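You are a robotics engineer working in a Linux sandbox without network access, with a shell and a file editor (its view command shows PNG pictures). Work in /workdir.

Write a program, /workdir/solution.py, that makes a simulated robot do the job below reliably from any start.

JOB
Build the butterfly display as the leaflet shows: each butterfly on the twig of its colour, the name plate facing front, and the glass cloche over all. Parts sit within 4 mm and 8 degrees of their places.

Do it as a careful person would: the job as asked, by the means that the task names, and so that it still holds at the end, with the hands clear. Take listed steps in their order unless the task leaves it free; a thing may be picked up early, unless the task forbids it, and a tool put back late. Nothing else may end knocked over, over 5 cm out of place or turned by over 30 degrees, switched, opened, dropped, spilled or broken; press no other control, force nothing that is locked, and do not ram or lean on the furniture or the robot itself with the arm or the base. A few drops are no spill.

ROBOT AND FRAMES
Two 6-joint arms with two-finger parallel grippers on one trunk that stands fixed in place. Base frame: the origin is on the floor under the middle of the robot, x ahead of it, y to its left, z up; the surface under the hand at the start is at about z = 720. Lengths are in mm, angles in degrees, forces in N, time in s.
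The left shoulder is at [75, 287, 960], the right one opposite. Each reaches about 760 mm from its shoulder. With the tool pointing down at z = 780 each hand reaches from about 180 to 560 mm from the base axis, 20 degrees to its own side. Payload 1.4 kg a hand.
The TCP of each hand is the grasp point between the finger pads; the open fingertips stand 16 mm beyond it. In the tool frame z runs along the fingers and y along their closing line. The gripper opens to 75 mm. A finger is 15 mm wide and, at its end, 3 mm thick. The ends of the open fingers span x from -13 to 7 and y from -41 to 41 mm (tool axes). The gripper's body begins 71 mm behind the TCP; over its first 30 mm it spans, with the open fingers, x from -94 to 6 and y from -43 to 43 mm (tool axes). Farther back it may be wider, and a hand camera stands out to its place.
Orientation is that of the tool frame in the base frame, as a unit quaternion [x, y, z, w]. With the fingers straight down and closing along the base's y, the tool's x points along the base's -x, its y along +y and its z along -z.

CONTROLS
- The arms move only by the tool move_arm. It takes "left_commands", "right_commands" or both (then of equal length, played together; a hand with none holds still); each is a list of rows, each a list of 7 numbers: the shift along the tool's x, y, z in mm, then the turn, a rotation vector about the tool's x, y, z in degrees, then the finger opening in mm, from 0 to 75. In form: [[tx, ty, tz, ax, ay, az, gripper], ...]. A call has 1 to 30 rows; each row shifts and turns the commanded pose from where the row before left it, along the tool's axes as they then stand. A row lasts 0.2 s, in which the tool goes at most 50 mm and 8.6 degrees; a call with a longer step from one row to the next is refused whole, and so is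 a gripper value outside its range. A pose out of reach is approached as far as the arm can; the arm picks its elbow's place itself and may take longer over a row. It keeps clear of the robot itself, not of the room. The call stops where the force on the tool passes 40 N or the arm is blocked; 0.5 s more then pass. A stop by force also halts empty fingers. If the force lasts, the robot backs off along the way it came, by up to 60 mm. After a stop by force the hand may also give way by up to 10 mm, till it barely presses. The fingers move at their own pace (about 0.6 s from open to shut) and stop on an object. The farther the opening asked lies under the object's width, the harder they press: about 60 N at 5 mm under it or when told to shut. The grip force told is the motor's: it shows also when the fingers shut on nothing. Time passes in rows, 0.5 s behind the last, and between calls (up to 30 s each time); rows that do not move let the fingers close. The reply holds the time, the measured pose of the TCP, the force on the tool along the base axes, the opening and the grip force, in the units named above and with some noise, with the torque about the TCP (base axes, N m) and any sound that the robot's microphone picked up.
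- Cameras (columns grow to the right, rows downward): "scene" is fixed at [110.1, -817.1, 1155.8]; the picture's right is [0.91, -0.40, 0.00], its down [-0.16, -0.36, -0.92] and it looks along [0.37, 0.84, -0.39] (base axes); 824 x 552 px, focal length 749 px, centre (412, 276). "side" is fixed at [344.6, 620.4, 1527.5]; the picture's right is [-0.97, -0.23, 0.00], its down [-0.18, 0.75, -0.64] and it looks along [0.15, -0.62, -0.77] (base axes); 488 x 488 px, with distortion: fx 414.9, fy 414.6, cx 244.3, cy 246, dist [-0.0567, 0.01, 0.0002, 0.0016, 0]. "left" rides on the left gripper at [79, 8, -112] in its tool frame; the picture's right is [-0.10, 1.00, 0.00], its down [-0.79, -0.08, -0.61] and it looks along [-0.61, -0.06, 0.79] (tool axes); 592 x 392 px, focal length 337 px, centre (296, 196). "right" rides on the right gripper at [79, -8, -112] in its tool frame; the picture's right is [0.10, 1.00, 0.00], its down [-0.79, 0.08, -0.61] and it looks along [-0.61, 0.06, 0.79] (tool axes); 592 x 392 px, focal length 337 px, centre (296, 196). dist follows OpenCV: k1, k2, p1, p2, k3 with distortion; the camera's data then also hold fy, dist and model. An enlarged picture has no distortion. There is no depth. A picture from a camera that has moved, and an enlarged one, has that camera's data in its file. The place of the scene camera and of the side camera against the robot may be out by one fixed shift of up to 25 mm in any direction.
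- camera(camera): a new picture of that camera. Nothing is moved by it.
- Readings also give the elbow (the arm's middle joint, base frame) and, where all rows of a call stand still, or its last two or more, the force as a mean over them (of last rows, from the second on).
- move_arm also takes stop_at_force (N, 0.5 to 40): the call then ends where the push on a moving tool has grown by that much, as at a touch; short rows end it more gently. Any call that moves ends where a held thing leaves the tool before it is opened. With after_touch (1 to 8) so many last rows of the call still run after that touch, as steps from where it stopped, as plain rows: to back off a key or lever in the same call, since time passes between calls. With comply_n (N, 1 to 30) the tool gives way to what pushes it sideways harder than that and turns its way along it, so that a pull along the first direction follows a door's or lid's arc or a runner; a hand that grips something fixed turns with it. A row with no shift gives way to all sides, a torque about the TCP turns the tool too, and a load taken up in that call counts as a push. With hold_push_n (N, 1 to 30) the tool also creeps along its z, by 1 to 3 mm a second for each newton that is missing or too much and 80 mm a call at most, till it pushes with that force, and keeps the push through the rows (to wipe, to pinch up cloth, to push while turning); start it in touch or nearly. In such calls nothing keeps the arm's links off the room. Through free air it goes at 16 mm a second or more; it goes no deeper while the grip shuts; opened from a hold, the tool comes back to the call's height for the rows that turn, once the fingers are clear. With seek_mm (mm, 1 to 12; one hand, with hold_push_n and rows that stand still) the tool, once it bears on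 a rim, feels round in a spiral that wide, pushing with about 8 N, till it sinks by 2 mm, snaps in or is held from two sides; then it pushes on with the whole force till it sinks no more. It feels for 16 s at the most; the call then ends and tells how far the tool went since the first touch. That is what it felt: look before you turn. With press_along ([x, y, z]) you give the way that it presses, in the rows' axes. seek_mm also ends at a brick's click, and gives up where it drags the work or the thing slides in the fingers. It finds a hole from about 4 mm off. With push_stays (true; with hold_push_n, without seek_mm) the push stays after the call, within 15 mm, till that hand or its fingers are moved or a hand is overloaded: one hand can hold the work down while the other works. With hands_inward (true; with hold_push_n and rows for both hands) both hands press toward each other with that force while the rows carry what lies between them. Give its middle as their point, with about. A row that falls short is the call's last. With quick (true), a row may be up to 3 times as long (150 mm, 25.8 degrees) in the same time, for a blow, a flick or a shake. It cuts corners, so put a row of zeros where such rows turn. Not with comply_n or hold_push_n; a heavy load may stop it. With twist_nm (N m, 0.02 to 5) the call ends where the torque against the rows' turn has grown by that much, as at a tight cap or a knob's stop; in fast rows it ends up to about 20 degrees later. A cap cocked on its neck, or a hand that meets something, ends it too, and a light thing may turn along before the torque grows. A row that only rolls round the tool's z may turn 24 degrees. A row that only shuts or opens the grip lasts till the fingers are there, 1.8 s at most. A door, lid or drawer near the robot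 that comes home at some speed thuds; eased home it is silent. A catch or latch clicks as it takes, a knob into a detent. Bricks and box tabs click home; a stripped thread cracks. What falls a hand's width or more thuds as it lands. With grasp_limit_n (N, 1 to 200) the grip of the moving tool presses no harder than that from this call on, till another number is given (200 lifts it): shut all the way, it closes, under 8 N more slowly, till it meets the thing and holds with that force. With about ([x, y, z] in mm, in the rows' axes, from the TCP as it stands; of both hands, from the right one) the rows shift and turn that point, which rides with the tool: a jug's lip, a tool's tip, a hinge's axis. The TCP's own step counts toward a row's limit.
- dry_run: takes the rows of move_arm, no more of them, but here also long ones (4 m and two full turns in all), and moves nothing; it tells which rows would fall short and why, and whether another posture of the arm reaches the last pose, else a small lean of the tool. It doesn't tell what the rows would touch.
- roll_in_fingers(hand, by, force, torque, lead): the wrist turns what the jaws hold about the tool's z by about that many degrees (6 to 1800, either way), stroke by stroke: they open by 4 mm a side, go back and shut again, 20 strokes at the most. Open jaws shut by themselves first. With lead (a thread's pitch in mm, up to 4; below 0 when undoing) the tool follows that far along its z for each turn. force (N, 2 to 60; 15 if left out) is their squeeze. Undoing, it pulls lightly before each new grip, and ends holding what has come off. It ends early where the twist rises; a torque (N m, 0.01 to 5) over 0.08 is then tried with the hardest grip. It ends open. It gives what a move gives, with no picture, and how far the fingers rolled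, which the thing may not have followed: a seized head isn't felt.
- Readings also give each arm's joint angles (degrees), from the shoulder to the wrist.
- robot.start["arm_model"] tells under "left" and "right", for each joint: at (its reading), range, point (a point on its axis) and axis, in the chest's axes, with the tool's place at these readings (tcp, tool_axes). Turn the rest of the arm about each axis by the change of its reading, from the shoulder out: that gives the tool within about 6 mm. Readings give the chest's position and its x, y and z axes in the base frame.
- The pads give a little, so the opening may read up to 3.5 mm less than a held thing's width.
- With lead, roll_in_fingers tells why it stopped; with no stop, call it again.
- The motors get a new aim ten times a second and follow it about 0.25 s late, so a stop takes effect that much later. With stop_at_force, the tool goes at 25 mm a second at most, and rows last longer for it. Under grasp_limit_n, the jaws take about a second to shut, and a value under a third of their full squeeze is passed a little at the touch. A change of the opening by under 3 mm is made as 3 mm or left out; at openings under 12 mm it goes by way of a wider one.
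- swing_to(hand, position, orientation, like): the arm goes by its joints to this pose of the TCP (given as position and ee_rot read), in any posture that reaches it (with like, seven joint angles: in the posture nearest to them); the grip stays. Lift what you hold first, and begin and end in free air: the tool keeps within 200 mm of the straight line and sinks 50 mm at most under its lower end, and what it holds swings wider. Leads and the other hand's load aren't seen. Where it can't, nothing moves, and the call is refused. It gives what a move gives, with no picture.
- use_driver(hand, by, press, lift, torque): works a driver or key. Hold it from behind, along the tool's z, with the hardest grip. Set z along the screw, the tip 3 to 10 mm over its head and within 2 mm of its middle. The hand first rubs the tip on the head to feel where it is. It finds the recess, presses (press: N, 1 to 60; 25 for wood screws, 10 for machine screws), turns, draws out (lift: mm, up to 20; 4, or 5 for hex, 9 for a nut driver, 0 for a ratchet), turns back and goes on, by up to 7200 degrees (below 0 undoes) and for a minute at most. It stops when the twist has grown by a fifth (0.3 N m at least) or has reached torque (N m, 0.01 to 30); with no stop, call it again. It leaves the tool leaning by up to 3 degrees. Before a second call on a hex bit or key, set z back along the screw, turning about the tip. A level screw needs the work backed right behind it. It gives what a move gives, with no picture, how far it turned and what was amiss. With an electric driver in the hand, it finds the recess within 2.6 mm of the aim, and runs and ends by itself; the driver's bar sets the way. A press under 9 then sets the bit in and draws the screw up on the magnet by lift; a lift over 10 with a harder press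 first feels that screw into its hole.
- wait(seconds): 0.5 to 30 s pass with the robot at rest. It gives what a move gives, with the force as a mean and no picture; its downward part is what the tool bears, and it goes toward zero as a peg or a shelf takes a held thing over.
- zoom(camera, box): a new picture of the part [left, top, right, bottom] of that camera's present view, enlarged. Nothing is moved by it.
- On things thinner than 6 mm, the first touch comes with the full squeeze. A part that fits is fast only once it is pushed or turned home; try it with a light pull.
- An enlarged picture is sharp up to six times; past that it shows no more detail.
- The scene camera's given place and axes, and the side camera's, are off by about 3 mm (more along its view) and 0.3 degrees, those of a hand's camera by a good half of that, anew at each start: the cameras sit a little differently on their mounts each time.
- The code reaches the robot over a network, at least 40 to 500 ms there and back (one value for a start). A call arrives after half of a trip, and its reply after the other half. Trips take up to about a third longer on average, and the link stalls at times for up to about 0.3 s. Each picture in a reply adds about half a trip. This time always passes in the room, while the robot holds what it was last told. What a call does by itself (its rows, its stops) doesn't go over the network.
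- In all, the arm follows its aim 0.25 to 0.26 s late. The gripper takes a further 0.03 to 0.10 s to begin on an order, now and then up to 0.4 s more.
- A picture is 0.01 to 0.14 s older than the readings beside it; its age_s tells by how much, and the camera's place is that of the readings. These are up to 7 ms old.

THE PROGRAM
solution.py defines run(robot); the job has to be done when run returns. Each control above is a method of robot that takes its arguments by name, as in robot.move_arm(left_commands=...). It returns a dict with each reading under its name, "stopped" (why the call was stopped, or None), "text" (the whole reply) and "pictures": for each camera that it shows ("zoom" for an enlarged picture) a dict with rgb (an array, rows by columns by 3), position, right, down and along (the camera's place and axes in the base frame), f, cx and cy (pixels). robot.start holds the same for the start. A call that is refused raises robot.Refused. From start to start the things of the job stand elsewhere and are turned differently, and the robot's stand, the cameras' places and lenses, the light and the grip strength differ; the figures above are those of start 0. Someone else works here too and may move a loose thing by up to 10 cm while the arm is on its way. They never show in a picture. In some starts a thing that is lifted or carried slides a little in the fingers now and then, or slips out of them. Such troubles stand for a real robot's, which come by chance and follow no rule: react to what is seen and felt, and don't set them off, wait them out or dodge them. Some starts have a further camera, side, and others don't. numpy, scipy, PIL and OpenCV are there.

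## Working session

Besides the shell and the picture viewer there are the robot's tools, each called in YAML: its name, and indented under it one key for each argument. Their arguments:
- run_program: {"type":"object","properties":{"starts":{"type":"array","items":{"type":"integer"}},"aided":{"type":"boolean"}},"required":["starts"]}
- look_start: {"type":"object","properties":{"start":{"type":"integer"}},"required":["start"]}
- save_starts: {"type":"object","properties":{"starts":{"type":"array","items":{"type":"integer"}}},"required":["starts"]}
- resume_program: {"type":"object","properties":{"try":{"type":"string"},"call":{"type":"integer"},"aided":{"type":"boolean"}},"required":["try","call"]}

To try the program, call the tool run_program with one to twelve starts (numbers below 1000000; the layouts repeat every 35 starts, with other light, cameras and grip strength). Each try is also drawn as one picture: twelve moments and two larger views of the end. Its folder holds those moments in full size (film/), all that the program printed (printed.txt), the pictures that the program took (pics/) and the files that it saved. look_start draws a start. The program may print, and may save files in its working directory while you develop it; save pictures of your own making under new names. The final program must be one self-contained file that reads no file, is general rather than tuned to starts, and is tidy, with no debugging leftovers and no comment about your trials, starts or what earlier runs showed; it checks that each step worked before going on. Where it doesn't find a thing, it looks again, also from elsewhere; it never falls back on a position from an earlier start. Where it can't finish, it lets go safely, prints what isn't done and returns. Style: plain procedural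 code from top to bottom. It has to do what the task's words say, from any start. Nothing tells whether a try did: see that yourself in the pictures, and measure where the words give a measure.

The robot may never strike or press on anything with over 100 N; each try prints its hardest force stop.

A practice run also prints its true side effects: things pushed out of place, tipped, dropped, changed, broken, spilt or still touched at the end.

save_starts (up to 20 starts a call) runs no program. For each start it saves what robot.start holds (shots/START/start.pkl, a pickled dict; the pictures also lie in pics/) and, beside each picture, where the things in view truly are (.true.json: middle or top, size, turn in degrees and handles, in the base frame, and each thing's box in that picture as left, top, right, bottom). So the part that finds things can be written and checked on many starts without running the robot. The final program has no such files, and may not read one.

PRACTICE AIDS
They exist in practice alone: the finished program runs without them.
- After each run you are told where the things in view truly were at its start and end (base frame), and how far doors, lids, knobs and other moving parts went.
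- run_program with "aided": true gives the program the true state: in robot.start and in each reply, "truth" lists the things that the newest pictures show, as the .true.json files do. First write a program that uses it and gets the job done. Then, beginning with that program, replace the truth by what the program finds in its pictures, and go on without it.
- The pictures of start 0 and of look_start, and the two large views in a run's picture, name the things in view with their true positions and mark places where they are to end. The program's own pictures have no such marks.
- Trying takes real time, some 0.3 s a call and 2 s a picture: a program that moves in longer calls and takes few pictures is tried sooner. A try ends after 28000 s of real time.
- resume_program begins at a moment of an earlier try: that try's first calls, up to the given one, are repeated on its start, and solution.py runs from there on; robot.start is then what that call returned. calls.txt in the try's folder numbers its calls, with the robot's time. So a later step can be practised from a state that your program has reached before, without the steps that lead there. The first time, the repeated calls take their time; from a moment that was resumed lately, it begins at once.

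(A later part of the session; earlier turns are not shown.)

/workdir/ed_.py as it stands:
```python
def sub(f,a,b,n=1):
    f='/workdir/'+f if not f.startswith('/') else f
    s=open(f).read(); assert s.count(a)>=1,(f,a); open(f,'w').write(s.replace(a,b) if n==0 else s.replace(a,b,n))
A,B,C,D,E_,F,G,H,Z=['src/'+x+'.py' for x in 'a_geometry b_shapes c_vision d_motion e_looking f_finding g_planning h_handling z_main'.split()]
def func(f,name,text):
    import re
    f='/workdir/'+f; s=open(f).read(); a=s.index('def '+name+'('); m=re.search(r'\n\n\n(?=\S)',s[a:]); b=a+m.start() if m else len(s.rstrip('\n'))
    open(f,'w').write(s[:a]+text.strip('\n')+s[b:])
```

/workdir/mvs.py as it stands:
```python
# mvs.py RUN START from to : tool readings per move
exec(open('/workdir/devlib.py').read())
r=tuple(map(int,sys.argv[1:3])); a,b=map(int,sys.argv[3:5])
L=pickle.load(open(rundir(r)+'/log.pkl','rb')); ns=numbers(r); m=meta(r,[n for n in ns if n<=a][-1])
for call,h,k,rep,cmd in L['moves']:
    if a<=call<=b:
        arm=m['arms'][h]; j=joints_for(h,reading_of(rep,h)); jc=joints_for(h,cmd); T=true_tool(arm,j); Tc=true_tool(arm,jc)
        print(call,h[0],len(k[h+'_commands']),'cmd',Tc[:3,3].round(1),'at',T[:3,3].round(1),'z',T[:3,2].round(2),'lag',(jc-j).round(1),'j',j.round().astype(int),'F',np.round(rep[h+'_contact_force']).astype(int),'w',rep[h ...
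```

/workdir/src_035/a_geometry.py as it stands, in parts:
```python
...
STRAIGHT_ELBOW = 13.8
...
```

```bash
cd /workdir && export OMP_NUM_THREADS=1 && python3 - <<'EOF'
from ed_ import *
func(A,'shortfall','''
def shortfall(arm, joints):
    """What an almost straight arm loses of the lead that its tool has over the readings."""
    first, second, half_bend = np.radians([joints[..., 0], joints[..., 1], (joints[..., 2] - STRAIGHT_ELBOW) / 2])
    outward = arm["lead"][0] * np.cos(first) + arm["lead"][1] * np.sin(first)
    kept = np.clip(41 * np.sin(half_bend) / (np.abs(outward * np.sin(second + half_bend)) + 1e-6), 0, 1)
    return np.multiply.outer(1 - kept, np.r_[arm["lead"], 0])
''')
EOF
grep -n drift src/*.py dev_*.py dry.py | cut -c1-170; sed -n '/===== cloche/,$p' runs/036_start142/log.txt | grep -vE "registered|fit_held" | cut -c1-170 | head -34;  python3 mvs.py 36 142 792 800 | cut -c1-250
```

```text
src/d_motion.py:26:                holds=None, held=None, drift=np.zeros(3), gripped=0.0, load=0.0,
src/f_finding.py:171:    A picture in which the host should be seen, but is not, is marked as adrift.
src/f_finding.py:193:    return [dict(view, pose=cell["poses"][host] @ inv(fit["pose"]) @ view["pose"], adrift=adrift)
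src/f_finding.py:194:            for view, adrift in zip(fit["pictures"], fit["found"] < 0.8 * enough * (fit["sought"] - 10))]
src/h_handling.py:86:    arm.update(holds=name, held=held, drift=np.zeros(3), watched=np.zeros(3), gripped=arm["width"],
src/h_handling.py:166:    taken[0]["pose"] = shift(arm["drift"]) @ taken[0]["pose"]
src/h_handling.py:170:    if host in STANDS and pictures[0]["adrift"]:
src/h_handling.py:175:        picture["other_arm"] = [(piece, shift(arm["drift"] + change) @ pose) for piece, pose in picture["other_arm"]]
src/h_handling.py:179:    return fit["pose"], arm["drift"] + change
src/h_handling.py:185:    pose, arm["drift"] = observe(cell, arm, host, place)
dev_tail.py:59:_trace("observe", lambda r, cell, arm, host, place: "off %s drift %s" % (_show(inv(cell["poses"][host] @ place) @ r[0]).round(1), r[1].round(1)))
dry.py:21:    return dict(pose=tool_of(arm)@arm['camera'],other_arm=[],adrift=False)
dry.py:42:    for a in cell['arms'].values(): a.setdefault('gripped',0); a.setdefault('lead',np.zeros(2)); a.setdefault('command',links(a['hand'],a['joints'])[-1]); a.set
[782 1205s] ===== cloche
[789 1226s] match #281 [784, 787, 789] cloche [ 56.7 351.  -35.    0.2   0.3   0. ] d[0.4 1.8 0.7 0.1 0.1 0. ] r0.80 s0.88 (0.2s)
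[789 1226s] locate  (13.4s)
[789 1226s] is_seated cloche False [ 56.7 351.  -26.7   0.2   0.3   0. ] (0.0s)
[789 1226s] plan cloche merit -3 left [  4  -8 200] y-60 p75  (0.5s)
[792 1230s] match #282 [792] cloche [ 54.3 349.2 -34.4   0.2   0.2   0. ] d[-2.4 -1.8  0.6  0.  -0.  -0. ] r0.68 s0.77 (0.1s)
[794 1233s] match #283 [794] cloche [ 54.  349.2 -34.6   0.2   0.2   0. ] d[-0.3 -0.  -0.2 -0.  -0.   0. ] r0.70 s0.82 (0.1s)
[794 1233s] is_seated cloche False [ 54.  349.2 -26.3   0.2   0.2   0. ] (0.0s)
[797 1237s] take width 25.6 (9.5s)
[799 1241s]    ! left stopped in row 5 (left hand): the held thing left the tool; the commanded pose is now the measured one []
[799 1241s] PRINT cloche: it is not in the fingers
[799 1241s] ===== cloche
[805 1250s] match #284 [801, 803, 805] cloche [ 57.5 348.7 -35.4   0.1   0.2  -0. ] d[-1.7  0.1  0.6  0.1  0.2 -0. ] r0.80 s0.89 (0.2s)
[805 1250s] locate  (7.4s)
[805 1250s] is_seated cloche False [ 57.5 348.7 -27.1   0.1   0.2  -0. ] (0.0s)
[805 1250s] plan cloche merit -3 left [  8   4 200] y30 p80  (0.5s)
[807 1255s] match #285 [807] cloche [ 56.3 348.8 -34.4   0.1   0.2  -0. ] d[-1.2  0.1  1.1 -0.  -0.  -0. ] r0.71 s0.83 (0.1s)
[809 1257s] match #286 [809] cloche [ 55.5 348.8 -34.5   0.1   0.2  -0. ] d[-0.8  0.  -0.1 -0.  -0.   0. ] r0.71 s0.84 (0.2s)
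[809 1257s] is_seated cloche False [ 55.5 348.8 -26.2   0.1   0.2  -0. ] (0.0s)
[812 1262s] take width 25.2 (9.7s)
[826 1288s] observe off [  0.1   1.4 184.5   0.5  -0.6   0.2] drift [-0.1 -0.1 -0. ] (5.1s)
[835 1301s] observe off [  1.7   0.1 149.7   0.2  -0.7  -0.1] drift [ 0.1  0.1 -0. ] (6.8s)
[845 1317s] observe off [ -1.1   0.1 104.5   0.3  -0.3   0.3] drift [ 0.2  0.4 -0. ] (6.9s)
[852 1329s] observe off [ 1.  -0.3 60.2  0.5  0.   0.3] drift [-0.   0.4 -0. ] (8.1s)
[859 1340s] observe off [ 1.1 -0.3 23.1  0.7  0.4  0.4] drift [-0.1  0.4 -0. ] (7.6s)
[867 1353s] observe off [-0.2 -0.5  1.5  0.   0.3 -0.4] drift [-0.2  0.4 -0. ] (8.6s)
[871 1360s] observe off [-0.2 -0.3  1.5 -0.   0.1 -0.4] drift [-0.2  0.4 -0. ] (9.0s)
[871 1360s] sink [-0.2  0.1  0.9] (23.3s)
[876 1370s] put  (107.4s)
[877 1370s] match #302 [877] cloche [  -0.7   -1.2   -7.5    0.     0.  -100. ] d[-0.7 -1.2  0.8  0.  -0.   0. ] r0.67 s0.75 (0.0s)
[877 1370s] is_seated cloche True [  -0.7   -1.2    0.8    0.     0.  -100. ] (0.0s)
[879 1376s] PRINT The display is complete.
[879 1376s] PRINT calls 879 robot time 1376 real 1750 cpu 145 rss 519
793 l 6 cmd [ 42.3 366.5 170.9] at [ 42.8 369.4 174.9] z [ 0.48 -0.83 -0.27] lag [-0.4  0.1  1.2 -2.4  0.2 -1.2] j [ 15  27 104   1 -68  43] F [-1  1  0] w 40.5 
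795 l 4 cmd [ 48.5 355.3 166.7] at [ 48.6 358.3 170.3] z [ 0.48 -0.83 -0.27] lag [-0.3  0.3  0.9 -2.2 -0.  -1.1] j [ 13  28 105  -3 -66  40] F [0 0 1] w 40.5 
796 l 3 cmd [ 53.4 349.7 166.7] at [ 52.4 351.7 168.9] z [ 0.48 -0.83 -0.27] lag [-0.2  0.3  0.7 -2.3  0.1 -1.2] j [ 12  29 105  -5 -66  38] F [-1  1  0] w 40.5 
797 l 2 cmd [ 53.4 349.7 166.7] at [ 53.3 351.8 169. ] z [ 0.48 -0.83 -0.27] lag [-0.2  0.3  0.5 -1.4 -0.1 -0.7] j [ 12  29 105  -6 -66  38] F [-2  1 -1] w 25.6 
798 l 10 cmd [ 60.6 346.6 219.9] at [ 54.1 351.3 185.3] z [ 0.49 -0.83 -0.27] lag [-0.1 -2.1 -0.9 -4.3 -3.  -0.6] j [ 12  27 103  -3 -65  38] F [ 1  1 -7] w 25.6 
799 l 5 cmd [ 57.4 347.1 260.2] at [ 59.4 349.8 261.8] z [ 0.49 -0.85 -0.21] lag [-0.   0.2  0.6 -1.2 -1.4 -0.4] j [ 12  21  97   3 -68  38] F [-2  0 -1] w 0.0 stopped in row 5 (left hand): the held thing left the tool; the commanded pose is now the 
800 l 10 cmd [-133.9  497.6  173.4] at [-132.9  497.   172.9] z [ 0.44 -0.33 -0.84] lag [ 0.2 -0.2  0.1  0.1  0.   0.2] j [ 28   1 115  46 -30  59] F [-4 -2 -3] w 0.0 
```

```bash
cd /workdir && wc -l src/* && cat src/c_vision.py
```

```text
   229 src/a_geometry.py
   233 src/b_shapes.py
   329 src/c_vision.py
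   289 src/d_motion.py
   168 src/e_looking.py
   364 src/f_finding.py
   230 src/g_planning.py
   408 src/h_handling.py
    77 src/z_main.py
  2327 total


# ------------------------------------------------------------------ vision

# hue, half width of hue, least and most saturation, least and most brightness
COLOURS = {
    "moss": (76, 18, 0.40, 0.85, 0.15, 0.9), "green": (115, 22, 0.45, 1, 0.15, 1),
    "teal": (175, 20, 0.40, 1, 0.12, 1), "blue": (227, 16, 0.50, 1, 0.15, 1),
    "purple": (273, 18, 0.38, 1, 0.12, 1), "pink": (340, 14, 0.25, 0.62, 0.3, 1),
    "red": (4, 10, 0.64, 1, 0.15, 1), "orange": (25, 7, 0.74, 1, 0.33, 1),
    "yellow": (47, 8, 0.62, 1, 0.25, 1), "gold": (43, 7, 0.57, 0.9, 0.2, 0.85),
    "olive": (42, 10, 0.45, 0.8, 0.12, 0.6), "brown": (24, 5, 0.53, 0.88, 0.08, 0.48),
    "bark": (27, 7, 0.33, 0.62, 0.1, 0.55), "twig": (27, 7, 0.33, 0.62, 0.1, 0.55),
    "wood": (31, 6, 0.38, 0.7, 0.25, 1), "white": (30, 180, 0, 0.17, 0.35, 1),
    "stem": (35, 25, 0.08, 0.42, 0.2, 1), "pin": (30, 180, 0, 0.4, 0.1, 1),
    "shell": (43, 6, 0.62, 0.9, 0.25, 1), "mahogany": (16, 8, 0.4, 0.85, 0.08, 0.6),
    "wing": (30, 180, 0, 0.45, 0, 0.5), "scales": (23, 6, 0.4, 0.9, 0.03, 0.72),
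    "black": (30, 180, 0, 1, 0, 0.2), "finger": (30, 180, 0, 0.35, 0, 0.35),
    "sheen": (30, 180, 0, 0.12, 0, 0.6),
}
MOSS_RGB, DIMMEST = np.array([0.37, 0.42, 0.215]), 0.04
# how far from the expected outline edges are sought, round by round
NEAR, FAR = (2.5, 1.5, 0.8, 0.6), (8, 6, 4, 2.5, 1.5, 0.8)


def picture_from(shot, pose, point, balance, fingers, other_arm):
    """A picture with its camera's pose, its pixels per mm at a point and what blocks its view.

    The fingers' pieces are placed in the camera's frame, the other arm's in the table frame.
    """
    rgb = cv2.GaussianBlur(shot["rgb"].astype(np.float32), (0, 0), 0.8) * np.float32(balance / 255)
    return dict(log=np.log(rgb + DIMMEST), pose=pose, f=shot["f"], centre=np.array([shot["cx"], shot["cy"]]) - 0.5,
                scale=shot["f"] / norm(point - pose[:3, 3]), fingers=fingers, other_arm=other_arm, maps={})


def project(picture, points):
    local = (points - picture["pose"][:3, 3]) @ picture["pose"][:3, :3]
    return local[..., :2] / np.maximum(local[..., 2:], 1) * picture["f"] + picture["centre"]


def rays(picture, pixels):
    flat = (np.asarray(pixels) - picture["centre"]) / picture["f"]
    return unit(np.c_[flat, np.ones(len(flat))] @ picture["pose"][:3, :3].T)


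def inside(picture, pixels, border=2):
    size = np.array(picture["log"].shape[1::-1])
    return ((pixels > border) & (pixels < size - 1 - border)).all(axis=-1)


def sample(image, pixels):
    """The image's values at an array of rows by columns of pixel positions."""
    return cv2.remap(image, pixels.astype(np.float32), None, cv2.INTER_LINEAR,
                     borderMode=cv2.BORDER_REPLICATE)


def brush(picture, size):
    """A round kernel about size mm across."""
    return cv2.getStructuringElement(cv2.MORPH_ELLIPSE, (int(size * picture["scale"] / 2) * 2 + 3,) * 2)


def rim_lines(picture):
    """Thin lines that are greener than what lies beside them, as the edge of the glass is."""
    green = cv2.GaussianBlur(picture["log"][..., 1] - picture["log"][..., 0], (0, 0), 0.8)
    return np.tanh(np.maximum(cv2.morphologyEx(green, cv2.MORPH_TOPHAT, brush(picture, 7)) - 0.025, 0) / 0.08)


def mottled(picture, image):
    """The broad and mottled patches of an image, with their gaps and their deep shadows filled."""
    shade, size = np.uint8(np.clip(picture["log"][..., 0] * 70 + 230, 0, 255)), len(brush(picture, 4))
    mottle = cv2.blur(np.float32(cv2.absdiff(shade, cv2.medianBlur(shade, size)).clip(0, 6)), (size, size))
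    warmth = cv2.blur(picture["log"][..., 0] - picture["log"][..., 2], brush(picture, 1.5).shape)
    shadows = np.clip((90 - np.float32(shade)) / 20, 0, 1) * np.clip(warmth / 0.06 - 1, 0, 1)
    image = cv2.morphologyEx(np.maximum(image, shadows), cv2.MORPH_CLOSE, brush(picture, 0.6))
    image *= np.clip(mottle - 1.3, 0, 1)
    return cv2.morphologyEx(image, cv2.MORPH_OPEN, brush(picture, 3))


def colour_map(picture, colour, blur=0):
    """For each pixel, from 0 to 255, how well it matches a colour; the latest maps are kept."""
    maps = picture["maps"]
    if (colour, blur) in maps:
        image = maps.pop((colour, blur))
    elif blur:
        image = cv2.blur(colour_map(picture, colour), (2 * blur + 1, 2 * blur + 1))
    elif colour == "rim":
        image = np.uint8(255 * rim_lines(picture))
    else:
        hue, saturation, value = cv2.split(cv2.cvtColor(np.exp(picture["log"]) - DIMMEST, cv2.COLOR_RGB2HSV))
        middle, width, pale, deep, dark, bright = COLOURS[colour]
        misses = [(np.abs(wrap(hue - middle)) - width) / (0.5 * width), (pale - saturation) / 0.08,
                  (saturation - deep) / 0.08, (dark - value) / 0.07, (np.minimum(value, 1) - bright) / 0.12]
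        image = np.clip(1 - np.max(misses, axis=0), 0, 1)
        image = np.uint8(255 * (mottled(picture, image) if colour == "scales" else image))
    if len(maps) > 18:
        del maps[next(iter(maps))]
    maps[colour, blur] = image
    return image


def likeness(picture, colour, pixels, blur=0):
    """From 0 to 1, how well the picture matches a colour at these pixels."""
    return sample(colour_map(picture, colour, blur), pixels) / 255


def patch_likeness(picture, colour, points, size):
    """From 0 to 1, how well the picture matches a colour over squares, size mm across, round these points."""
    sums = cv2.integral(colour_map(picture, colour), sdepth=cv2.CV_64F)
    halves = size / 2 * picture["f"] / norm(points - picture["pose"][:3, 3])
    signs = np.array([(1, 1), (-1, -1), (1, -1), (-1, 1)])
    corners = sample(sums, project(picture, points) + 0.5 + signs[:, None] * halves[:, None])
    return signs.prod(axis=1) @ corners / (255 * 4 * halves ** 2)


def hidden(eye, points, blockers):
    """Which points cannot be seen from the eye because of (piece, pose) blockers."""
    blocked = np.zeros(len(points), bool)
    balls = np.array([pose @ piece["middle"] for piece, pose in blockers]).reshape(-1, 4)[:, :3] - eye
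    sizes = np.array([piece["size"] for piece, _ in blockers])
    along = unit(points - eye) @ balls.T
    crossed = (norm(balls) ** 2 - along ** 2 < sizes ** 2) & (along - sizes < norm(points - eye)[:, None])
    for index in np.flatnonzero(crossed.any(axis=0)):
        (piece, pose), near = blockers[index], np.flatnonzero(crossed[:, index] & ~blocked)
        normals = piece["planes"][:, :3] @ pose[:3, :3].T
        offsets = piece["planes"][:, 3] + 0.25 - normals @ pose[:3, 3]
        start, end = points[near] @ normals.T + offsets, normals @ eye + offsets
        share = start / (start - end + 1e-9)
        enters = np.where(start > 0, np.where(end > 0, 2, share), 0).max(axis=1)
        leaves = np.where((start <= 0) & (end > 0), share, 1).min(axis=1)
        blocked[near] = enters < leaves
    return blocked


def unseen(picture, points, blockers):
    """Which points lie behind the blockers or the robot's hands in a picture."""
    fingers = [(piece, picture["pose"] @ place) for piece, place in picture["fingers"]]
    return hidden(picture["pose"][:3, 3], points, [*blockers, *fingers, *picture["other_arm"]])


def outline(picture, name, pose, blockers):
    """The visible silhouette samples of a shape's pieces: place, tangent, outward, piece."""
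    model, eye = SHAPES[name], picture["pose"][:3, 3]
    edges, owners = model["edges"], model["edges_owner"]
    view = apply(inv(pose), eye) - edges[:, :3]
    first, second = np.sum(edges[:, 6:9] * view, axis=1), np.sum(edges[:, 9:] * view, axis=1)
    edge_on = (model["colours"][owners] == "wing") & (np.abs(unit(view)[:, 0]) < 0.035)
    keep = np.flatnonzero((first * second < 0) & np.isfinite(model["rough"][owners]) & ~edge_on)
    keep = keep[inside(picture, project(picture, apply(pose, edges[keep, :3])))]
    keep = keep[~unseen(picture, apply(pose, edges[keep, :3]), placed_pieces(name, pose) + blockers)]
    outward = edges[keep, 6:9] * np.abs(second[keep, None]) + edges[keep, 9:] * np.abs(first[keep, None])
    return edges[keep, :3], edges[keep, 3:6], unit(outward), owners[keep]


def find_edges(picture, points, tangents, outward, colours, reach):
    """Searches across each silhouette sample, reach mm each way, for the edge in the picture.

    Gives the normals of the planes through the eye and those edges, and their strengths.
    """
    eye, pixels = picture["pose"][:3, 3], project(picture, points)
    across = np.cross(tangents, points - eye)
    across = unit(across * np.sign(np.sum(across * outward, axis=1))[:, None])
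    normals = unit(project(picture, points + 0.05 * across) - pixels)
    spans = np.clip(reach * picture["f"] / norm(points - eye), 2, 40)[:, None]
    steps = np.arange(-int(spans.max()) - 4, int(spans.max()) + 5)
    line = pixels[:, None] + steps[:, None] * normals[:, None]
    profile = sample(picture["log"], line)
    change = profile[:, 4:-2] - profile[:, 2:-4]
    grey = change.mean(axis=2)
    contrast = np.hypot(grey, 1.5 * norm(change - grey[..., None]))
    strength = np.zeros_like(contrast)
    for colour in set(colours):
        rows = colours == colour
        if colour == "hole":
            contrast[rows] = np.maximum(grey[rows], 0)
            match = 1.0
        elif colour == "rim":
            contrast[rows] = likeness(picture, colour, line[rows], 1)[:, 3:-3] / 3
            match = 1.0
        elif colour == "knob":
            contrast[rows] = 2 * np.maximum(change[rows, :, 0] - change[rows, :, 1], 0)
            match = 1.0
        elif colour == "scales":
            like = likeness(picture, colour, line[rows], int(picture["scale"] / 2) + 1)
            contrast[rows] = np.maximum(like[:, :-6] - like[:, 6:], 0) ** 2
            match = 1.0
        else:
            like = likeness(picture, colour, line[rows])
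            like = np.maximum(like, 0.4 * likeness(picture, "sheen", line[rows])) if colour == "black" else like
            match = (0.2 + 0.8 * np.maximum(like[:, :-6], like[:, 1:-5])) * (1 - 0.6 * like[:, 6:])
        strength[rows] = match * contrast[rows] / (contrast[rows] + 0.15)
    before, at, after = contrast[:, :-2], contrast[:, 1:-1], contrast[:, 2:]
    strength = strength[:, 1:-1] * ((at >= before) & (at > after))
    strength *= np.abs(steps[4:-4]) <= spans
    best = np.arange(len(points)), (strength * (1 - 0.4 * (steps[4:-4] / spans) ** 2)).argmax(axis=1)
    fine = (before - after)[best] / np.minimum(2 * (before - 2 * at + after)[best], -1e-6)
    found = pixels + (steps[4:-4][best[1]] + np.clip(fine, -0.5, 0.5))[:, None] * normals
    planes = unit(np.cross(rays(picture, found), tangents))
    return planes, strength[best] * inside(picture, found)


def moved(pose, step, centre):
    """The pose shifted and turned about a centre; step holds mm and degrees, table axes."""
    rotation = turn(step[..., 3:])
    return frame(rotation, centre - (rotation @ centre[..., None])[..., 0] + step[..., :3]) @ pose


def fit_edges(pictures, name, pose, doubt, blockers=(), reaches=NEAR, slack=(0.7, 0.12)):
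    """Fits a thing's pose within its doubt, and the cameras' within their slack, to the edges seen.

    Doubt and slack are in mm and degrees. Gives the pose, the share of its outline
    that was found, the pictures with their new camera poses and the information matrix.
    """
    model, views = SHAPES[name], [dict(picture) for picture in pictures]
    prior = np.concatenate([np.repeat(each, 6 // len(each)) for each in [doubt] + [slack] * len(views)]) ** -2.0
    total = np.zeros(len(prior))
    for index, reach in enumerate(reaches):
        if index % 2 == 0:
            outlines = [outline(view, name, pose, list(blockers)) for view in views]
        found = {}
        for k, (view, (points, tangents, outward, owners)) in enumerate(zip(views, outlines), 1):
            if len(points) > 3:
                planes, strength = find_edges(view, apply(pose, points), tangents @ pose[:3, :3].T,
                                              outward @ pose[:3, :3].T, model["colours"][owners],
                                              reach + model["rough"][owners])
                found[k] = points, planes @ view["pose"][:3, :3], strength, owners
        for _ in range(3):
            centres = [apply(pose, model["middle"])] + [view["pose"][:3, 3] for view in views]
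            matrix, vector, (good, count) = np.diag(prior), prior * total, np.zeros((2, len(views)))
            for k, (points, planes, strength, owners) in found.items():
                points, planes = apply(pose, points), planes @ views[k - 1]["pose"][:3, :3].T
                misses = np.sum(planes * (points - centres[k]), axis=1)
                grain = 0.2 + model["rough"][owners] + 0.5 * norm(centres[0] - centres[k]) / views[k - 1]["f"]
                weights = strength / (1 + (misses / np.maximum(0.3 * reach, 0.6 * grain)) ** 2) / grain ** 2
                slopes = np.zeros((len(points), len(prior)))
                for mover, sign in ((0, 1), (k, -1)):
                    slopes[:, 6 * mover:6 * mover + 6] = sign * np.c_[
                        planes, np.radians(np.cross(points - centres[mover], planes))]
                matrix, vector = matrix + slopes.T * weights @ slopes, vector + slopes.T @ (weights * misses)
                good[k - 1], count[k - 1] = np.sum((strength > 0.15) & (np.abs(misses) < 1.5 * grain)), len(points)
            steps = -np.linalg.solve(matrix, vector).reshape(-1, 6)
            total += steps.ravel()
            pose = moved(pose, steps[0], centres[0])
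            for view, step, centre in zip(views, steps[1:], centres[1:]):
                view["pose"] = moved(view["pose"], step, centre)
    return dict(pose=pose, pictures=views, information=matrix, support=good.sum() / (count.sum() + 10),
                found=good, sought=count)


RANDOM = np.random.default_rng(0)
UNTELLING = (None, "hole", "pin", "twig", "wing", "knob")
FAINT = ("stem", "wood", "olive", "black")


def telling_spots(name):
    """Skin samples, about as many of each piece with a telling colour: place, normal, weight.

    An ornament also has spots round its body, which count against that colour.
    """
    model, chosen = SHAPES[name], []
    for index, piece in enumerate(model["pieces"]):
        if piece["colour"] not in UNTELLING:
            own = RANDOM.permutation(np.flatnonzero(model["skin_owner"] == index))
            chosen += list(own[:100 if index == 0 else 25 if piece["colour"] in FAINT else 50])
    spots, colours = np.c_[model["skin"][chosen], np.ones(len(chosen))], model["colours"][model["skin_owner"][chosen]]
    halo = spots[:100 * (name in RINGS)] * (1, 1, 1, 1, 1, 1, -1)
    halo[:, :3] += 2.5 * halo[:, 3:6]
    return np.r_[spots, halo], np.r_[colours, colours[:len(halo)]]


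SPOTS = {name: telling_spots(name) for name in SHAPES}
SPOTS["cloche"] = np.c_[ring(81.75, 0.5, sides=150), np.tile((0, 0, 1, 1), (150, 1))], np.full(150, "rim")


def spots_in_sight(picture, name, pose, blockers):
    """The spots that are in sight, and some beside the outline that count against a colour."""
    (spots, colours), eye = SPOTS[name], picture["pose"][:3, 3]
    seen = ~unseen(picture, apply(pose, spots[:, :3]), placed_pieces(name, pose) + blockers) & (spots[:, 6] > 0)
    points, _, outward, owners = outline(picture, name, pose, blockers)
    shades, view = SHAPES[name]["colours"][owners], unit(apply(inv(pose), eye) - points)
    outward = unit(outward - view * np.sum(outward * view, axis=1)[:, None])
    halo = RANDOM.permutation(np.flatnonzero(~np.isin(shades, [*UNTELLING[1:], "rim"])))[:seen.sum() // 3]
    return (np.r_[spots[seen], np.c_[points + 2 * outward, outward, -np.ones(len(view))][halo]],
            np.r_[colours[seen], shades[halo]])


def colour_tallies(pictures, spot_sets, poses, blur):
    """For each colour and pose, how many spots agree with the pictures and how many are seen."""
    tallies, axes = {}, np.swapaxes(poses[:, :3, :3], 1, 2)
    for picture, (spots, colours) in zip(pictures, spot_sets):
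        points = spots[:, :3] @ axes + poses[:, None, :3, 3]
        view, pixels = picture["pose"][:3, 3] - points, project(picture, points)
        facing = np.einsum("...i,...i", unit(view), spots[:, 3:6] @ axes)
        facing = np.where(spots[:, 6] > 0, 3 * facing, 2 - 5 * np.abs(facing))
        weights = spots[:, 6] * np.clip(facing, 0, 1) * inside(picture, pixels)
        size = int(blur * picture["f"] / norm(picture["pose"][:3, 3] - poses[0, :3, 3]))
        for colour in set(colours):
            rows = colours == colour
            agreed = likeness(picture, colour, pixels[:, rows], size) * weights[:, rows]
            counts = np.array([agreed, np.maximum(weights[:, rows], 0)]).sum(axis=2)
            tallies[colour] = tallies.get(colour, 0) + counts
    return tallies


def colour_scores(pictures, spot_sets, poses, blur):
    """For each pose, up to 1, how well the colours in the pictures agree with the spots."""
    agreed, seen = sum(colour_tallies(pictures, spot_sets, poses, blur).values(), np.zeros((2, len(poses))))
    return agreed / (seen + 8)


def search(pictures, name, seeds, doubt, blockers=None, rounds=7, count=400):
    """Improves poses by trial: copies the best ones with ever smaller random changes.

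    doubt gives the first changes in mm and degrees. With blockers the seeds lie
    close together, and only what is in sight at the first counts. Gives pose and score.
    """
    spot_sets = [SPOTS[name] if blockers is None else spots_in_sight(picture, name, seeds[0], blockers)
                 for picture in pictures]
    poses, spread = np.asarray(seeds), np.repeat(doubt, 6 // len(doubt))
    middle = np.r_[SHAPES[name]["middle"], 1]
    for index in range(rounds + 1):
        scores = colour_scores(pictures, spot_sets, poses, 2.0 if index < 4 else 0.7)
        if blockers is not None:
            strays = np.c_[((poses - seeds[0]) @ middle)[:, :3], turn_of(poses @ inv(seeds[0]))]
            scores -= 0.006 * norm(strays / spread) ** 2
        best = poses[np.argsort(-scores)[:count // 16]]
        parents = best[RANDOM.integers(len(best), size=count)]
        steps = RANDOM.normal(size=(count, 6)) * spread * 0.7 ** index
        poses = np.concatenate([best, moved(parents, steps, (parents @ middle)[:, :3])])
    return best[0], scores.max()
```

```bash
cd /workdir && cat src/f_finding.py
```

```text
# ----------------------------------------------------------------- finding

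BUTTERFLIES = [colour + " butterfly" for colour in (*LOWER_SLEEVES, *UPPER_SLEEVES)]
KEY_COLOURS = {"lower branch": ("green", "blue", "orange"), "upper branch": ("purple", "teal", "pink"),
               "toadstool": ("red",), "snail": ("shell",), "fir cone": ("scales",), "name plate": ("gold",),
               **{name: (name.split()[0], "brown") for name in BUTTERFLIES}}
LEFT_PLACES = [(60, 180), (-130, 190), (-140, 380), (-40, 480)]
RIGHT_PLACES = [(-110, -30), (0, -170), (-50, -330)]
ALL_PLACES = [(x, y) for x in (-150, 50) for y in range(-400, 501, 180)]
LIKELY, SURE = 0.38, 0.55
STANDING, SLIDING, TIGHT = (3, 3, 1, 0.1, 0.1, 0.1), (6, 6, 0.1, 0.01, 0.01, 3), (0.3, 0.04)
FRONT, PIVOT, SHELL, KNOB = np.array([-1.0, 0.0, 0.0]), 9 * UP, 19 * UP, 201 * UP
HOLDERS = {"name plate": shift([(-140, 0, -31)]),
           **dict.fromkeys(BUTTERFLIES, shift([(*at, -31.4) for at in RACK_HOLES]))}
ATTITUDES = frame(Rotation.random(900, 0).as_matrix())
UPRIGHTS = spin(2, np.arange(0, 360, 10.0))
SWEEP = shift(sheet((-120, -120, 0), (240, 0, 0), (0, 240, 0), 6))
STABLE_TILTS = {"fir cone": (0, 90), "snail": (0, 90, 57), "toadstool": (0, 76, 156)}


def attitudes_of(name):
    """Sets of attitudes in which a part may lie."""
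    if name in STABLE_TILTS:
        return [turns @ spin(1, tilt) for tilt in STABLE_TILTS[name]
                for turns in np.split(UPRIGHTS, 3 if tilt == 90 else 1)]
    return [UPRIGHTS, ATTITUDES]


def tumbled(pose):
    """The snail standing and lying in all directions, with its shell where it is."""
    attitudes = np.r_[UPRIGHTS[:1], UPRIGHTS[::3] @ spin(1, 82)]
    return shift(apply(pose, SHELL)) @ attitudes @ shift(-SHELL)


def plausibility(name, pose):
    """Below 1 for a pose in which a part would not rest by itself."""
    unsteady = min(abs(tilt_of(pose) - tilt) for tilt in STABLE_TILTS.get(name, [tilt_of(pose)]))
    return np.interp(unsteady, (15, 35), (1, 0.75))


def best_first(name, found):
    """Sorts (pose, rating) guesses by how well they are rated and how well the part would rest so."""
    return sorted(found, key=lambda guess: -guess[1] * plausibility(name, guess[0]))


def middle_of(name, pose):
    return apply(pose, SHAPES[name]["middle"])


def focus_of(name, pose, margin):
    """The middle and the radius of the ball that a close picture of a part has to show."""
    if name == "cloche":
        return apply(pose, KNOB), 27 + margin
    return middle_of(name, pose), SHAPES[name]["radius"] + margin


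def in_sight(picture, points, blockers=()):
    seen = inside(picture, project(picture, points))
    seen[seen] = ~unseen(picture, points[seen], blockers)
    return seen


def height_over_floor(name, poses):
    corners = SHAPES[name]["hull"]["corners"] @ np.swapaxes(poses[..., :3, :3], -1, -2) + poses[..., None, :3, 3]
    return (corners[..., 2] - floor_under(corners)).min(axis=-1)


def is_free(point, known):
    """Whether a point lies clear of the known things."""
    return all(norm(apply(pose, SHAPES[name]["cloud"]) - point).min() > 6
               for name, pose in known.items() if name != "tray")


def glimpses(pictures, colour, size, known):
    """Points at which patches of a colour, about size mm across, line up in the pictures."""
    heights, lines = np.arange(-42, 150, 2.0), []
    pieces = [piece for name, pose in known.items() if name != "tray" for piece in placed_pieces(name, pose)]
    alike = [(pose @ piece["middle"])[:3] for piece, pose in pieces if piece["colour"] == colour]
    for picture in pictures:
        eye = picture["pose"][:3, 3]
        for ray, area in zip(*blobs(picture, colour, (0.3 * size / 700) ** 2)):
            line = eye + np.outer((heights - eye[2]) / min(ray[2], -0.3), ray)
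            explained = any(norm(np.cross(point - eye, ray)) < 7 for point in alike)
            if ray[2] < -0.3 and 0.35 < np.sqrt(area) * norm(line[0] - eye) / size < 3 and not explained:
                lines.append(np.c_[line, np.full(len(line), 0.6 if hidden(eye, line[:1], pieces)[0] else 1)])
    if not lines:
        return []
    points, weights = np.split(np.concatenate(lines[:300]), [3], axis=1)
    agreed, count = np.zeros(len(points)), np.full(len(points), 1.0)
    for picture in pictures:
        near, wide = (patch_likeness(picture, colour, points, share * size) for share in (0.6, 3))
        seen = in_sight(picture, points)
        agreed, count = agreed + seen * (near - wide), count + seen
    scores = (weights[:, 0] * agreed / count * (np.abs(points[:, 0] + 10) < 280) * (np.abs(points[:, 1]) < 650)
              * ((points[:, 2] < 45) | (norm(points[:, :2]) < 110)))
    chosen = []
    for index in np.argsort(-scores)[:1500]:
        point = points[index]
        if scores[index] > 0.07 and len(chosen) < 7 and all(norm(point - each) > size for each in chosen):
            if is_free(point, known):
                chosen.append(point)
    return chosen


def wing_colour(pictures, name, pose, spot_sets):
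    """The colour that most of a butterfly's wing spots show, if any shows clearly."""
    wings = [spots[(colours == name.split()[0]) & (spots[:, 6] > 0)] for spots, colours in spot_sets]
    votes = {colour: colour_scores(pictures, [(spots, np.full(len(spots), colour)) for spots in wings],
                                   pose[None], 0.5)[0] for colour in (*LOWER_SLEEVES, *UPPER_SLEEVES)}
    return max(votes, key=votes.get) if max(votes.values()) > 0.3 else None


def rating_of(name, fit, blockers):
    """From 0 to 1, how well the pictures bear out a fitted part's outline and each of its colours."""
    pictures, pose = fit["pictures"], fit["pose"]
    spot_sets = [spots_in_sight(picture, name, pose, blockers) for picture in pictures]
    shares = [(max(agreed[0], 0) + 3) / (seen[0] + 5)
              for colour, (agreed, seen) in colour_tallies(pictures, spot_sets, pose[None], 0.5).items()
              if colour not in FAINT] or [0.6]
    rating = np.sqrt(np.exp(np.mean(np.log(shares))) * fit["support"])
    if name in BUTTERFLIES and pose[2, 3] < 10:
        rating *= {name.split()[0]: 1, None: 0.75}.get(wing_colour(pictures, name, pose, spot_sets), 0.4)
    return rating


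def match(cell, pictures, name, pose, doubt, slack=(0.9, 0.15)):
    """Fits a part near a pose to the pictures; gives its pose and a rating from 0 to 1."""
    blockers = standing_pieces(cell, [name])
    starts = [pose, search(pictures, name, [pose], doubt, blockers)[0]]
    if name == "snail" and len(pictures) > 1:
        starts += [*pose @ UPRIGHTS[6::6], *starts[1] @ UPRIGHTS[3::6]]
    fits = [fit_edges(pictures, name, start, doubt, blockers, slack=slack) for start in starts]
    return max(((fit["pose"], rating_of(name, fit, blockers)) for fit in fits), key=lambda guess: guess[1])


def note_move(cell, name, change):
    """Notes that a thing has moved, and with it all that is seated on it."""
    cell["poses"][name] = change @ cell["poses"][name]
    for part in cell["done"]:
        if SEATS[part][0] == name and part in cell["poses"]:
            note_move(cell, part, change)


def host_fit(pictures, host, pose, blockers, reaches=NEAR):
    """Fits the cameras to a host that stands at a pose; a branch may have turned and tipped in its socket."""
    return fit_edges(pictures, host, pose, (0.1, 2 if host in STANDS else 0.3), blockers, reaches,
                     (reaches[0] / 2, 0.15))


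def host_starts(picture, host, pose, blockers):
    """The poses from which a host is sought, each with its reaches and a handicap; the likeliest first."""
    yield pose, NEAR, 0
    by_colour = search([picture], host, [pose], (6, 0.1), blockers)[0]
    handicap = 0.03 + 0.006 * norm(middle_of(host, by_colour) - middle_of(host, pose))
    yield by_colour, NEAR, handicap
    if host in STANDS:
        turns = np.r_[np.outer((0, -4, 4, -8, 8), UP), ring(4, 0, sides=6)]
        for start, extra in ((pose, 0), (by_colour, handicap)):
            pivot = apply(start, PIVOT)
            upright = moved(start, np.r_[0, 0, 0, turn_of(swing(start[:3, 2], UP))], pivot)
            for turned in moved(upright, np.c_[0 * turns, turns], pivot):
                yield turned, NEAR, 0.04 + extra
    yield pose, FAR, 0.2 if host in STANDS else 0.05


def registered(cell, pictures, host, blockers=()):
    """The pictures with their cameras placed by a host that they show; None if they do not show it.

    A picture in which the host should be seen, but is not, is marked as adrift.
    """
    known, blockers = cell["poses"][host], standing_pieces(cell, [host]) + list(blockers)
    enough, fits = 0.35 if host == "base" else 0.5, []
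    for picture in pictures:
        best = dict(support=enough, pose=known, pictures=[picture])
        for start, reaches, handicap in host_starts(picture, host, known, blockers):
            fit = host_fit([picture], host, start, blockers, reaches)
            best = max(best, dict(fit, support=fit["support"] - handicap), key=lambda each: each["support"])
            if best["support"] > 0.72 or not fit["sought"][0]:
                break
        fits.append(best)
    if all(each["support"] == enough for each in fits):
        return None
    joint = []
    for pose in (each["pose"] for each in fits if each["support"] > enough):
        views = [dict(each["pictures"][0], pose=shift(middle_of(host, pose) - middle_of(host, each["pose"]))
                      @ each["pictures"][0]["pose"]) for each in fits]
        joint.append(host_fit(views, host, pose, blockers))
    fit = max(joint, key=lambda each: each["support"])
    if host in STANDS:
        note_move(cell, host, shift(apply(known, PIVOT) - apply(fit["pose"], PIVOT)) @ fit["pose"] @ inv(known))
    return [dict(view, pose=cell["poses"][host] @ inv(fit["pose"]) @ view["pose"], adrift=adrift)
            for view, adrift in zip(fit["pictures"], fit["found"] < 0.8 * enough * (fit["sought"] - 10))]


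def follow_leads(cell, pictures, name, leads, known):
    """The poses clear of known things that (point, seed poses, weight) leads come to, with ratings, best first."""
    found = []
    for point, seeds, weight in leads:
        views = [picture for picture in pictures if in_sight(picture, point[None])[0]]
        views = sorted(views, key=lambda view: norm(view["pose"][:3, 3] - point))[:4]
        if name in STABLE_TILTS and views and norm(point[:2]) > 110:
            way = unit(sum(unit(view["pose"][:3, 3] - point) for view in views))
            seeds = np.r_[seeds, shift(np.outer(-height_over_floor(name, seeds), way / way[2])) @ seeds]
        heights = height_over_floor(name, seeds)
        seeds = seeds[(heights > -8) & ((heights < 20) | (norm(point[:2]) < 110))]
        if len(seeds) and views:
            doubt = (2, 8) if len(seeds) > 1 else (1, 2)
            pose, score = search(views, name, seeds, doubt, rounds=5, count=160)
            if is_free(middle_of(name, pose), known):
                found.append((pose, score * weight, views))
    found = sorted(found, key=lambda guess: -guess[1])[:5]
    return best_first(name, [match(cell, views, name, pose, (2, 6)) for pose, _, views in found])


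def guesses(cell, pictures, name):
    """Poses that a part may have anywhere in these pictures, with their ratings, best first."""
    if name == "cloche":
        return [cloche_guess(cell, pictures)]
    leads = [(middle_of(name, pose), pose[None], 1) for pose in HOLDERS.get(name, ())]
    found = follow_leads(cell, pictures, name, leads, {})
    known = {other: pose for other, pose in cell["poses"].items() if other not in (name, "cloche")}
    for colour in KEY_COLOURS[name]:
        if found and found[0][1] * plausibility(name, found[0][0]) > 0.68:
            break
        corners = np.concatenate([piece["corners"] for piece in SHAPES[name]["pieces"] if piece["colour"] == colour])
        key, size = (corners.min(axis=0) + corners.max(axis=0)) / 2, min(np.ptp(corners, axis=0).max(), 25)
        leads = [(point, shift(point) @ turns @ shift(-key), 0.95 ** rank)
                 for rank, point in enumerate(glimpses(pictures, colour, size, known)) for turns in attitudes_of(name)]
        found = best_first(name, found + follow_leads(cell, pictures, name, leads, known))
    return found


def cloche_guess(cell, pictures):
    """The pose of the cloche upright on the tray, found by its rim, and its rating."""
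    places = shift(sheet((-150, 100, TRAY), (330, 0, 0), (0, 430, 0), 4))
    scores = colour_scores(pictures, [SPOTS["cloche"]] * len(pictures), places, 3)
    pose, _ = search(pictures, "cloche", places[np.argsort(-scores)[:25]], (2, 2, 0.5, 0, 0, 0))
    return match(cell, pictures, "cloche", pose, STANDING)


def nearer_arm(cell, point):
    return min(cell["arms"].values(), key=lambda arm: norm(apply(arm["mount"], SHOULDER[arm["hand"]]) - point))


def survey(cell, places, count, side=np.zeros(3), arm=None):
    """Wide pictures of these places on the table, by this arm or else by the nearer one."""
    pictures = []
    for place in places:
        point = np.r_[place, -20.0]
        pictures += look_at(cell, arm or nearer_arm(cell, point), point, 150, count, (340, 400), side)
    return pictures


def mind_cloche(cell, point):
    """Looks where the cloche stands now, if a hand at this point could meet it."""
    known = cell["poses"].get("cloche", shift(50, 350, TRAY))[:3, 3]
    if norm((point - known)[:2]) < 330:
        pictures = look_at(cell, nearer_arm(cell, known), known, 190, 2, (380, 420, 460))
        pose, rating = cloche_guess(cell, pictures)
        if rating > SURE - 0.1:
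            cell["poses"]["cloche"] = pose


def follow_base(cell, pictures):
    """Notes where the base stands, if the pictures show that it has been moved; tells whether they show it."""
    known = cell["poses"]["base"]
    places = {name: inv(known) @ cell["poses"][name] for name in cell["done"]}

    def fit_from(start):
        blockers = [piece for name, place in places.items() for piece in placed_pieces(name, start @ place)]
        return fit_edges(pictures, "base", start, SLIDING, blockers, FAR)

    def best_of(poses):
        scores = sum(colour_scores(pictures, [SPOTS[name]] * len(pictures), poses @ place, 2)
                     for name, place in dict(places, base=np.eye(4)).items())
        return poses[scores.argmax()]

    fit = fit_from(known)
    if fit["support"] < 0.6:
        fit = fit_from(best_of(SWEEP @ known))
        fit = fit_from(best_of(fit["pose"] @ spin(2, np.arange(-60, 60, 1.5))))
    change = inv(known) @ fit["pose"]
    if fit["support"] > 0.6 and (norm(change[:2, 3]) > 2.5 or abs(turn_of(change)[2]) > 1.5):
        note_move(cell, "base", fit["pose"] @ inv(known))
    return fit["support"] > 0.6


def seek_base(cell):
    """Looks for the base with a free hand, round where it was last seen."""
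    arm = next(arm for arm in cell["arms"].values() if not arm["holds"])
    follow_base(cell, look_at(cell, arm, cell["poses"]["base"][:3, 3], 190, 3, (380, 420, 460)))


def survey_tray(cell, arm, places, side=np.zeros(3)):
    """Pictures of places on the tray; where the base stood off its place, the arm's frame is set by the tray."""
    pictures = survey(cell, places, 2, side, arm)
    swept = search(pictures, "tray", SWEEP @ spin(2, heading(arm["mount"][:, 0])), (4, 4, 0, 0, 0, 2))[0]
    fits = [fit_edges(pictures, "tray", start, SLIDING, reaches=FAR)
            for start in (np.eye(4), inv(cell["poses"]["base"]), swept)]
    best = max(fits, key=lambda fit: fit["support"])
    if best["support"] < fits[0]["support"] + 0.15 or norm(best["pose"][:2, 3]) < 8:
        return pictures
    arm["mount"] = inv(best["pose"]) @ arm["mount"]
    cell["poses"]["base"] = inv(best["pose"])
    return survey(cell, places, 2, side, arm)


def take_stock(cell):
    """Looks over the tray and notes where each part lies, or seems to."""
    pictures = survey_tray(cell, cell["arms"]["left"], LEFT_PLACES)
    pose, rating = cloche_guess(cell, pictures)
    if rating > SURE - 0.1:
        cell["poses"]["cloche"] = pose
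    pictures += survey_tray(cell, cell["arms"]["right"], RIGHT_PLACES, FRONT)
    for name in sorted(KEY_COLOURS, key=lambda name: name in RINGS):
        for pose, rating in guesses(cell, pictures, name)[:1]:
            if rating > LIKELY:
                cell["poses"][name] = pose


def inspect(cell, name, pose):
    """Looks closely at a place where a part should be; tells whether it is there."""
    (point, radius), host = focus_of(name, pose, 25), SEATS[name][0]
    near = host in cell["poses"] and norm(seat_of(cell, name)[:3, 3] - pose[:3, 3]) < 15
    arm, side = nearer_arm(cell, point), pose[:3, :3] @ FRONT * (name in HOLDERS and not near)
    if name == "cloche" and not near:
        pictures = look_at(cell, arm, pose[:3, 3], 105, 3, (300, 350, 400, 450))
    else:
        pictures = look_at(cell, arm, point, radius, 2 + (name in RINGS), (200, 250, 320, 380),
                           -side if side[2] < -0.4 else side)
    if near:
        pictures = registered(cell, pictures, host, placed_pieces(name, pose)) or pictures
    pose, rating = match(cell, pictures, name, pose, STANDING if name == "cloche" else (2, 5))
    if near and rating > SURE - 0.1:
        cell["poses"][name] = pose
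        return True
    if rating * plausibility(name, pose) < 0.72:
        pose, rating = best_first(name, [(pose, rating)] + guesses(cell, pictures, name))[0]
    if name == "snail" and not near:
        pose, rating = best_first(name, [match(cell, pictures, name, each, (2, 6))
                                         for each in (pose, *tumbled(pose))])[0]
    if name in RINGS and tilt_of(pose) < 22 and not near:
        pose = moved(pose, np.r_[0, 0, 0, turn_of(swing(pose[:3, 2], UP))], middle_of(name, pose))
    sure = rating > SURE + {"cloche": -0.1, "name plate": 0.08}.get(name, 0)
    if sure:
        cell["poses"][name] = pose
    return sure


def locate(cell, name):
    """Makes sure where a part lies: where it was last seen, else round there, else anywhere."""
    if name in cell["poses"]:
        last = cell["poses"][name] if name == "cloche" else cell["poses"].pop(name)
        cell["hints"][name] = middle_of(name, last)[:2]
        if inspect(cell, name, last):
            return
    hint = cell["hints"].get(name, (-40, -250 if name in HOLDERS else 300))
    for place in [hint] + sorted(ALL_PLACES, key=lambda place: norm(np.subtract(place, hint))):
        for pose, rating in guesses(cell, survey(cell, [place], 3), name)[:2]:
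            if rating > LIKELY and inspect(cell, name, pose):
                return
    raise Trouble("it was not found")
```

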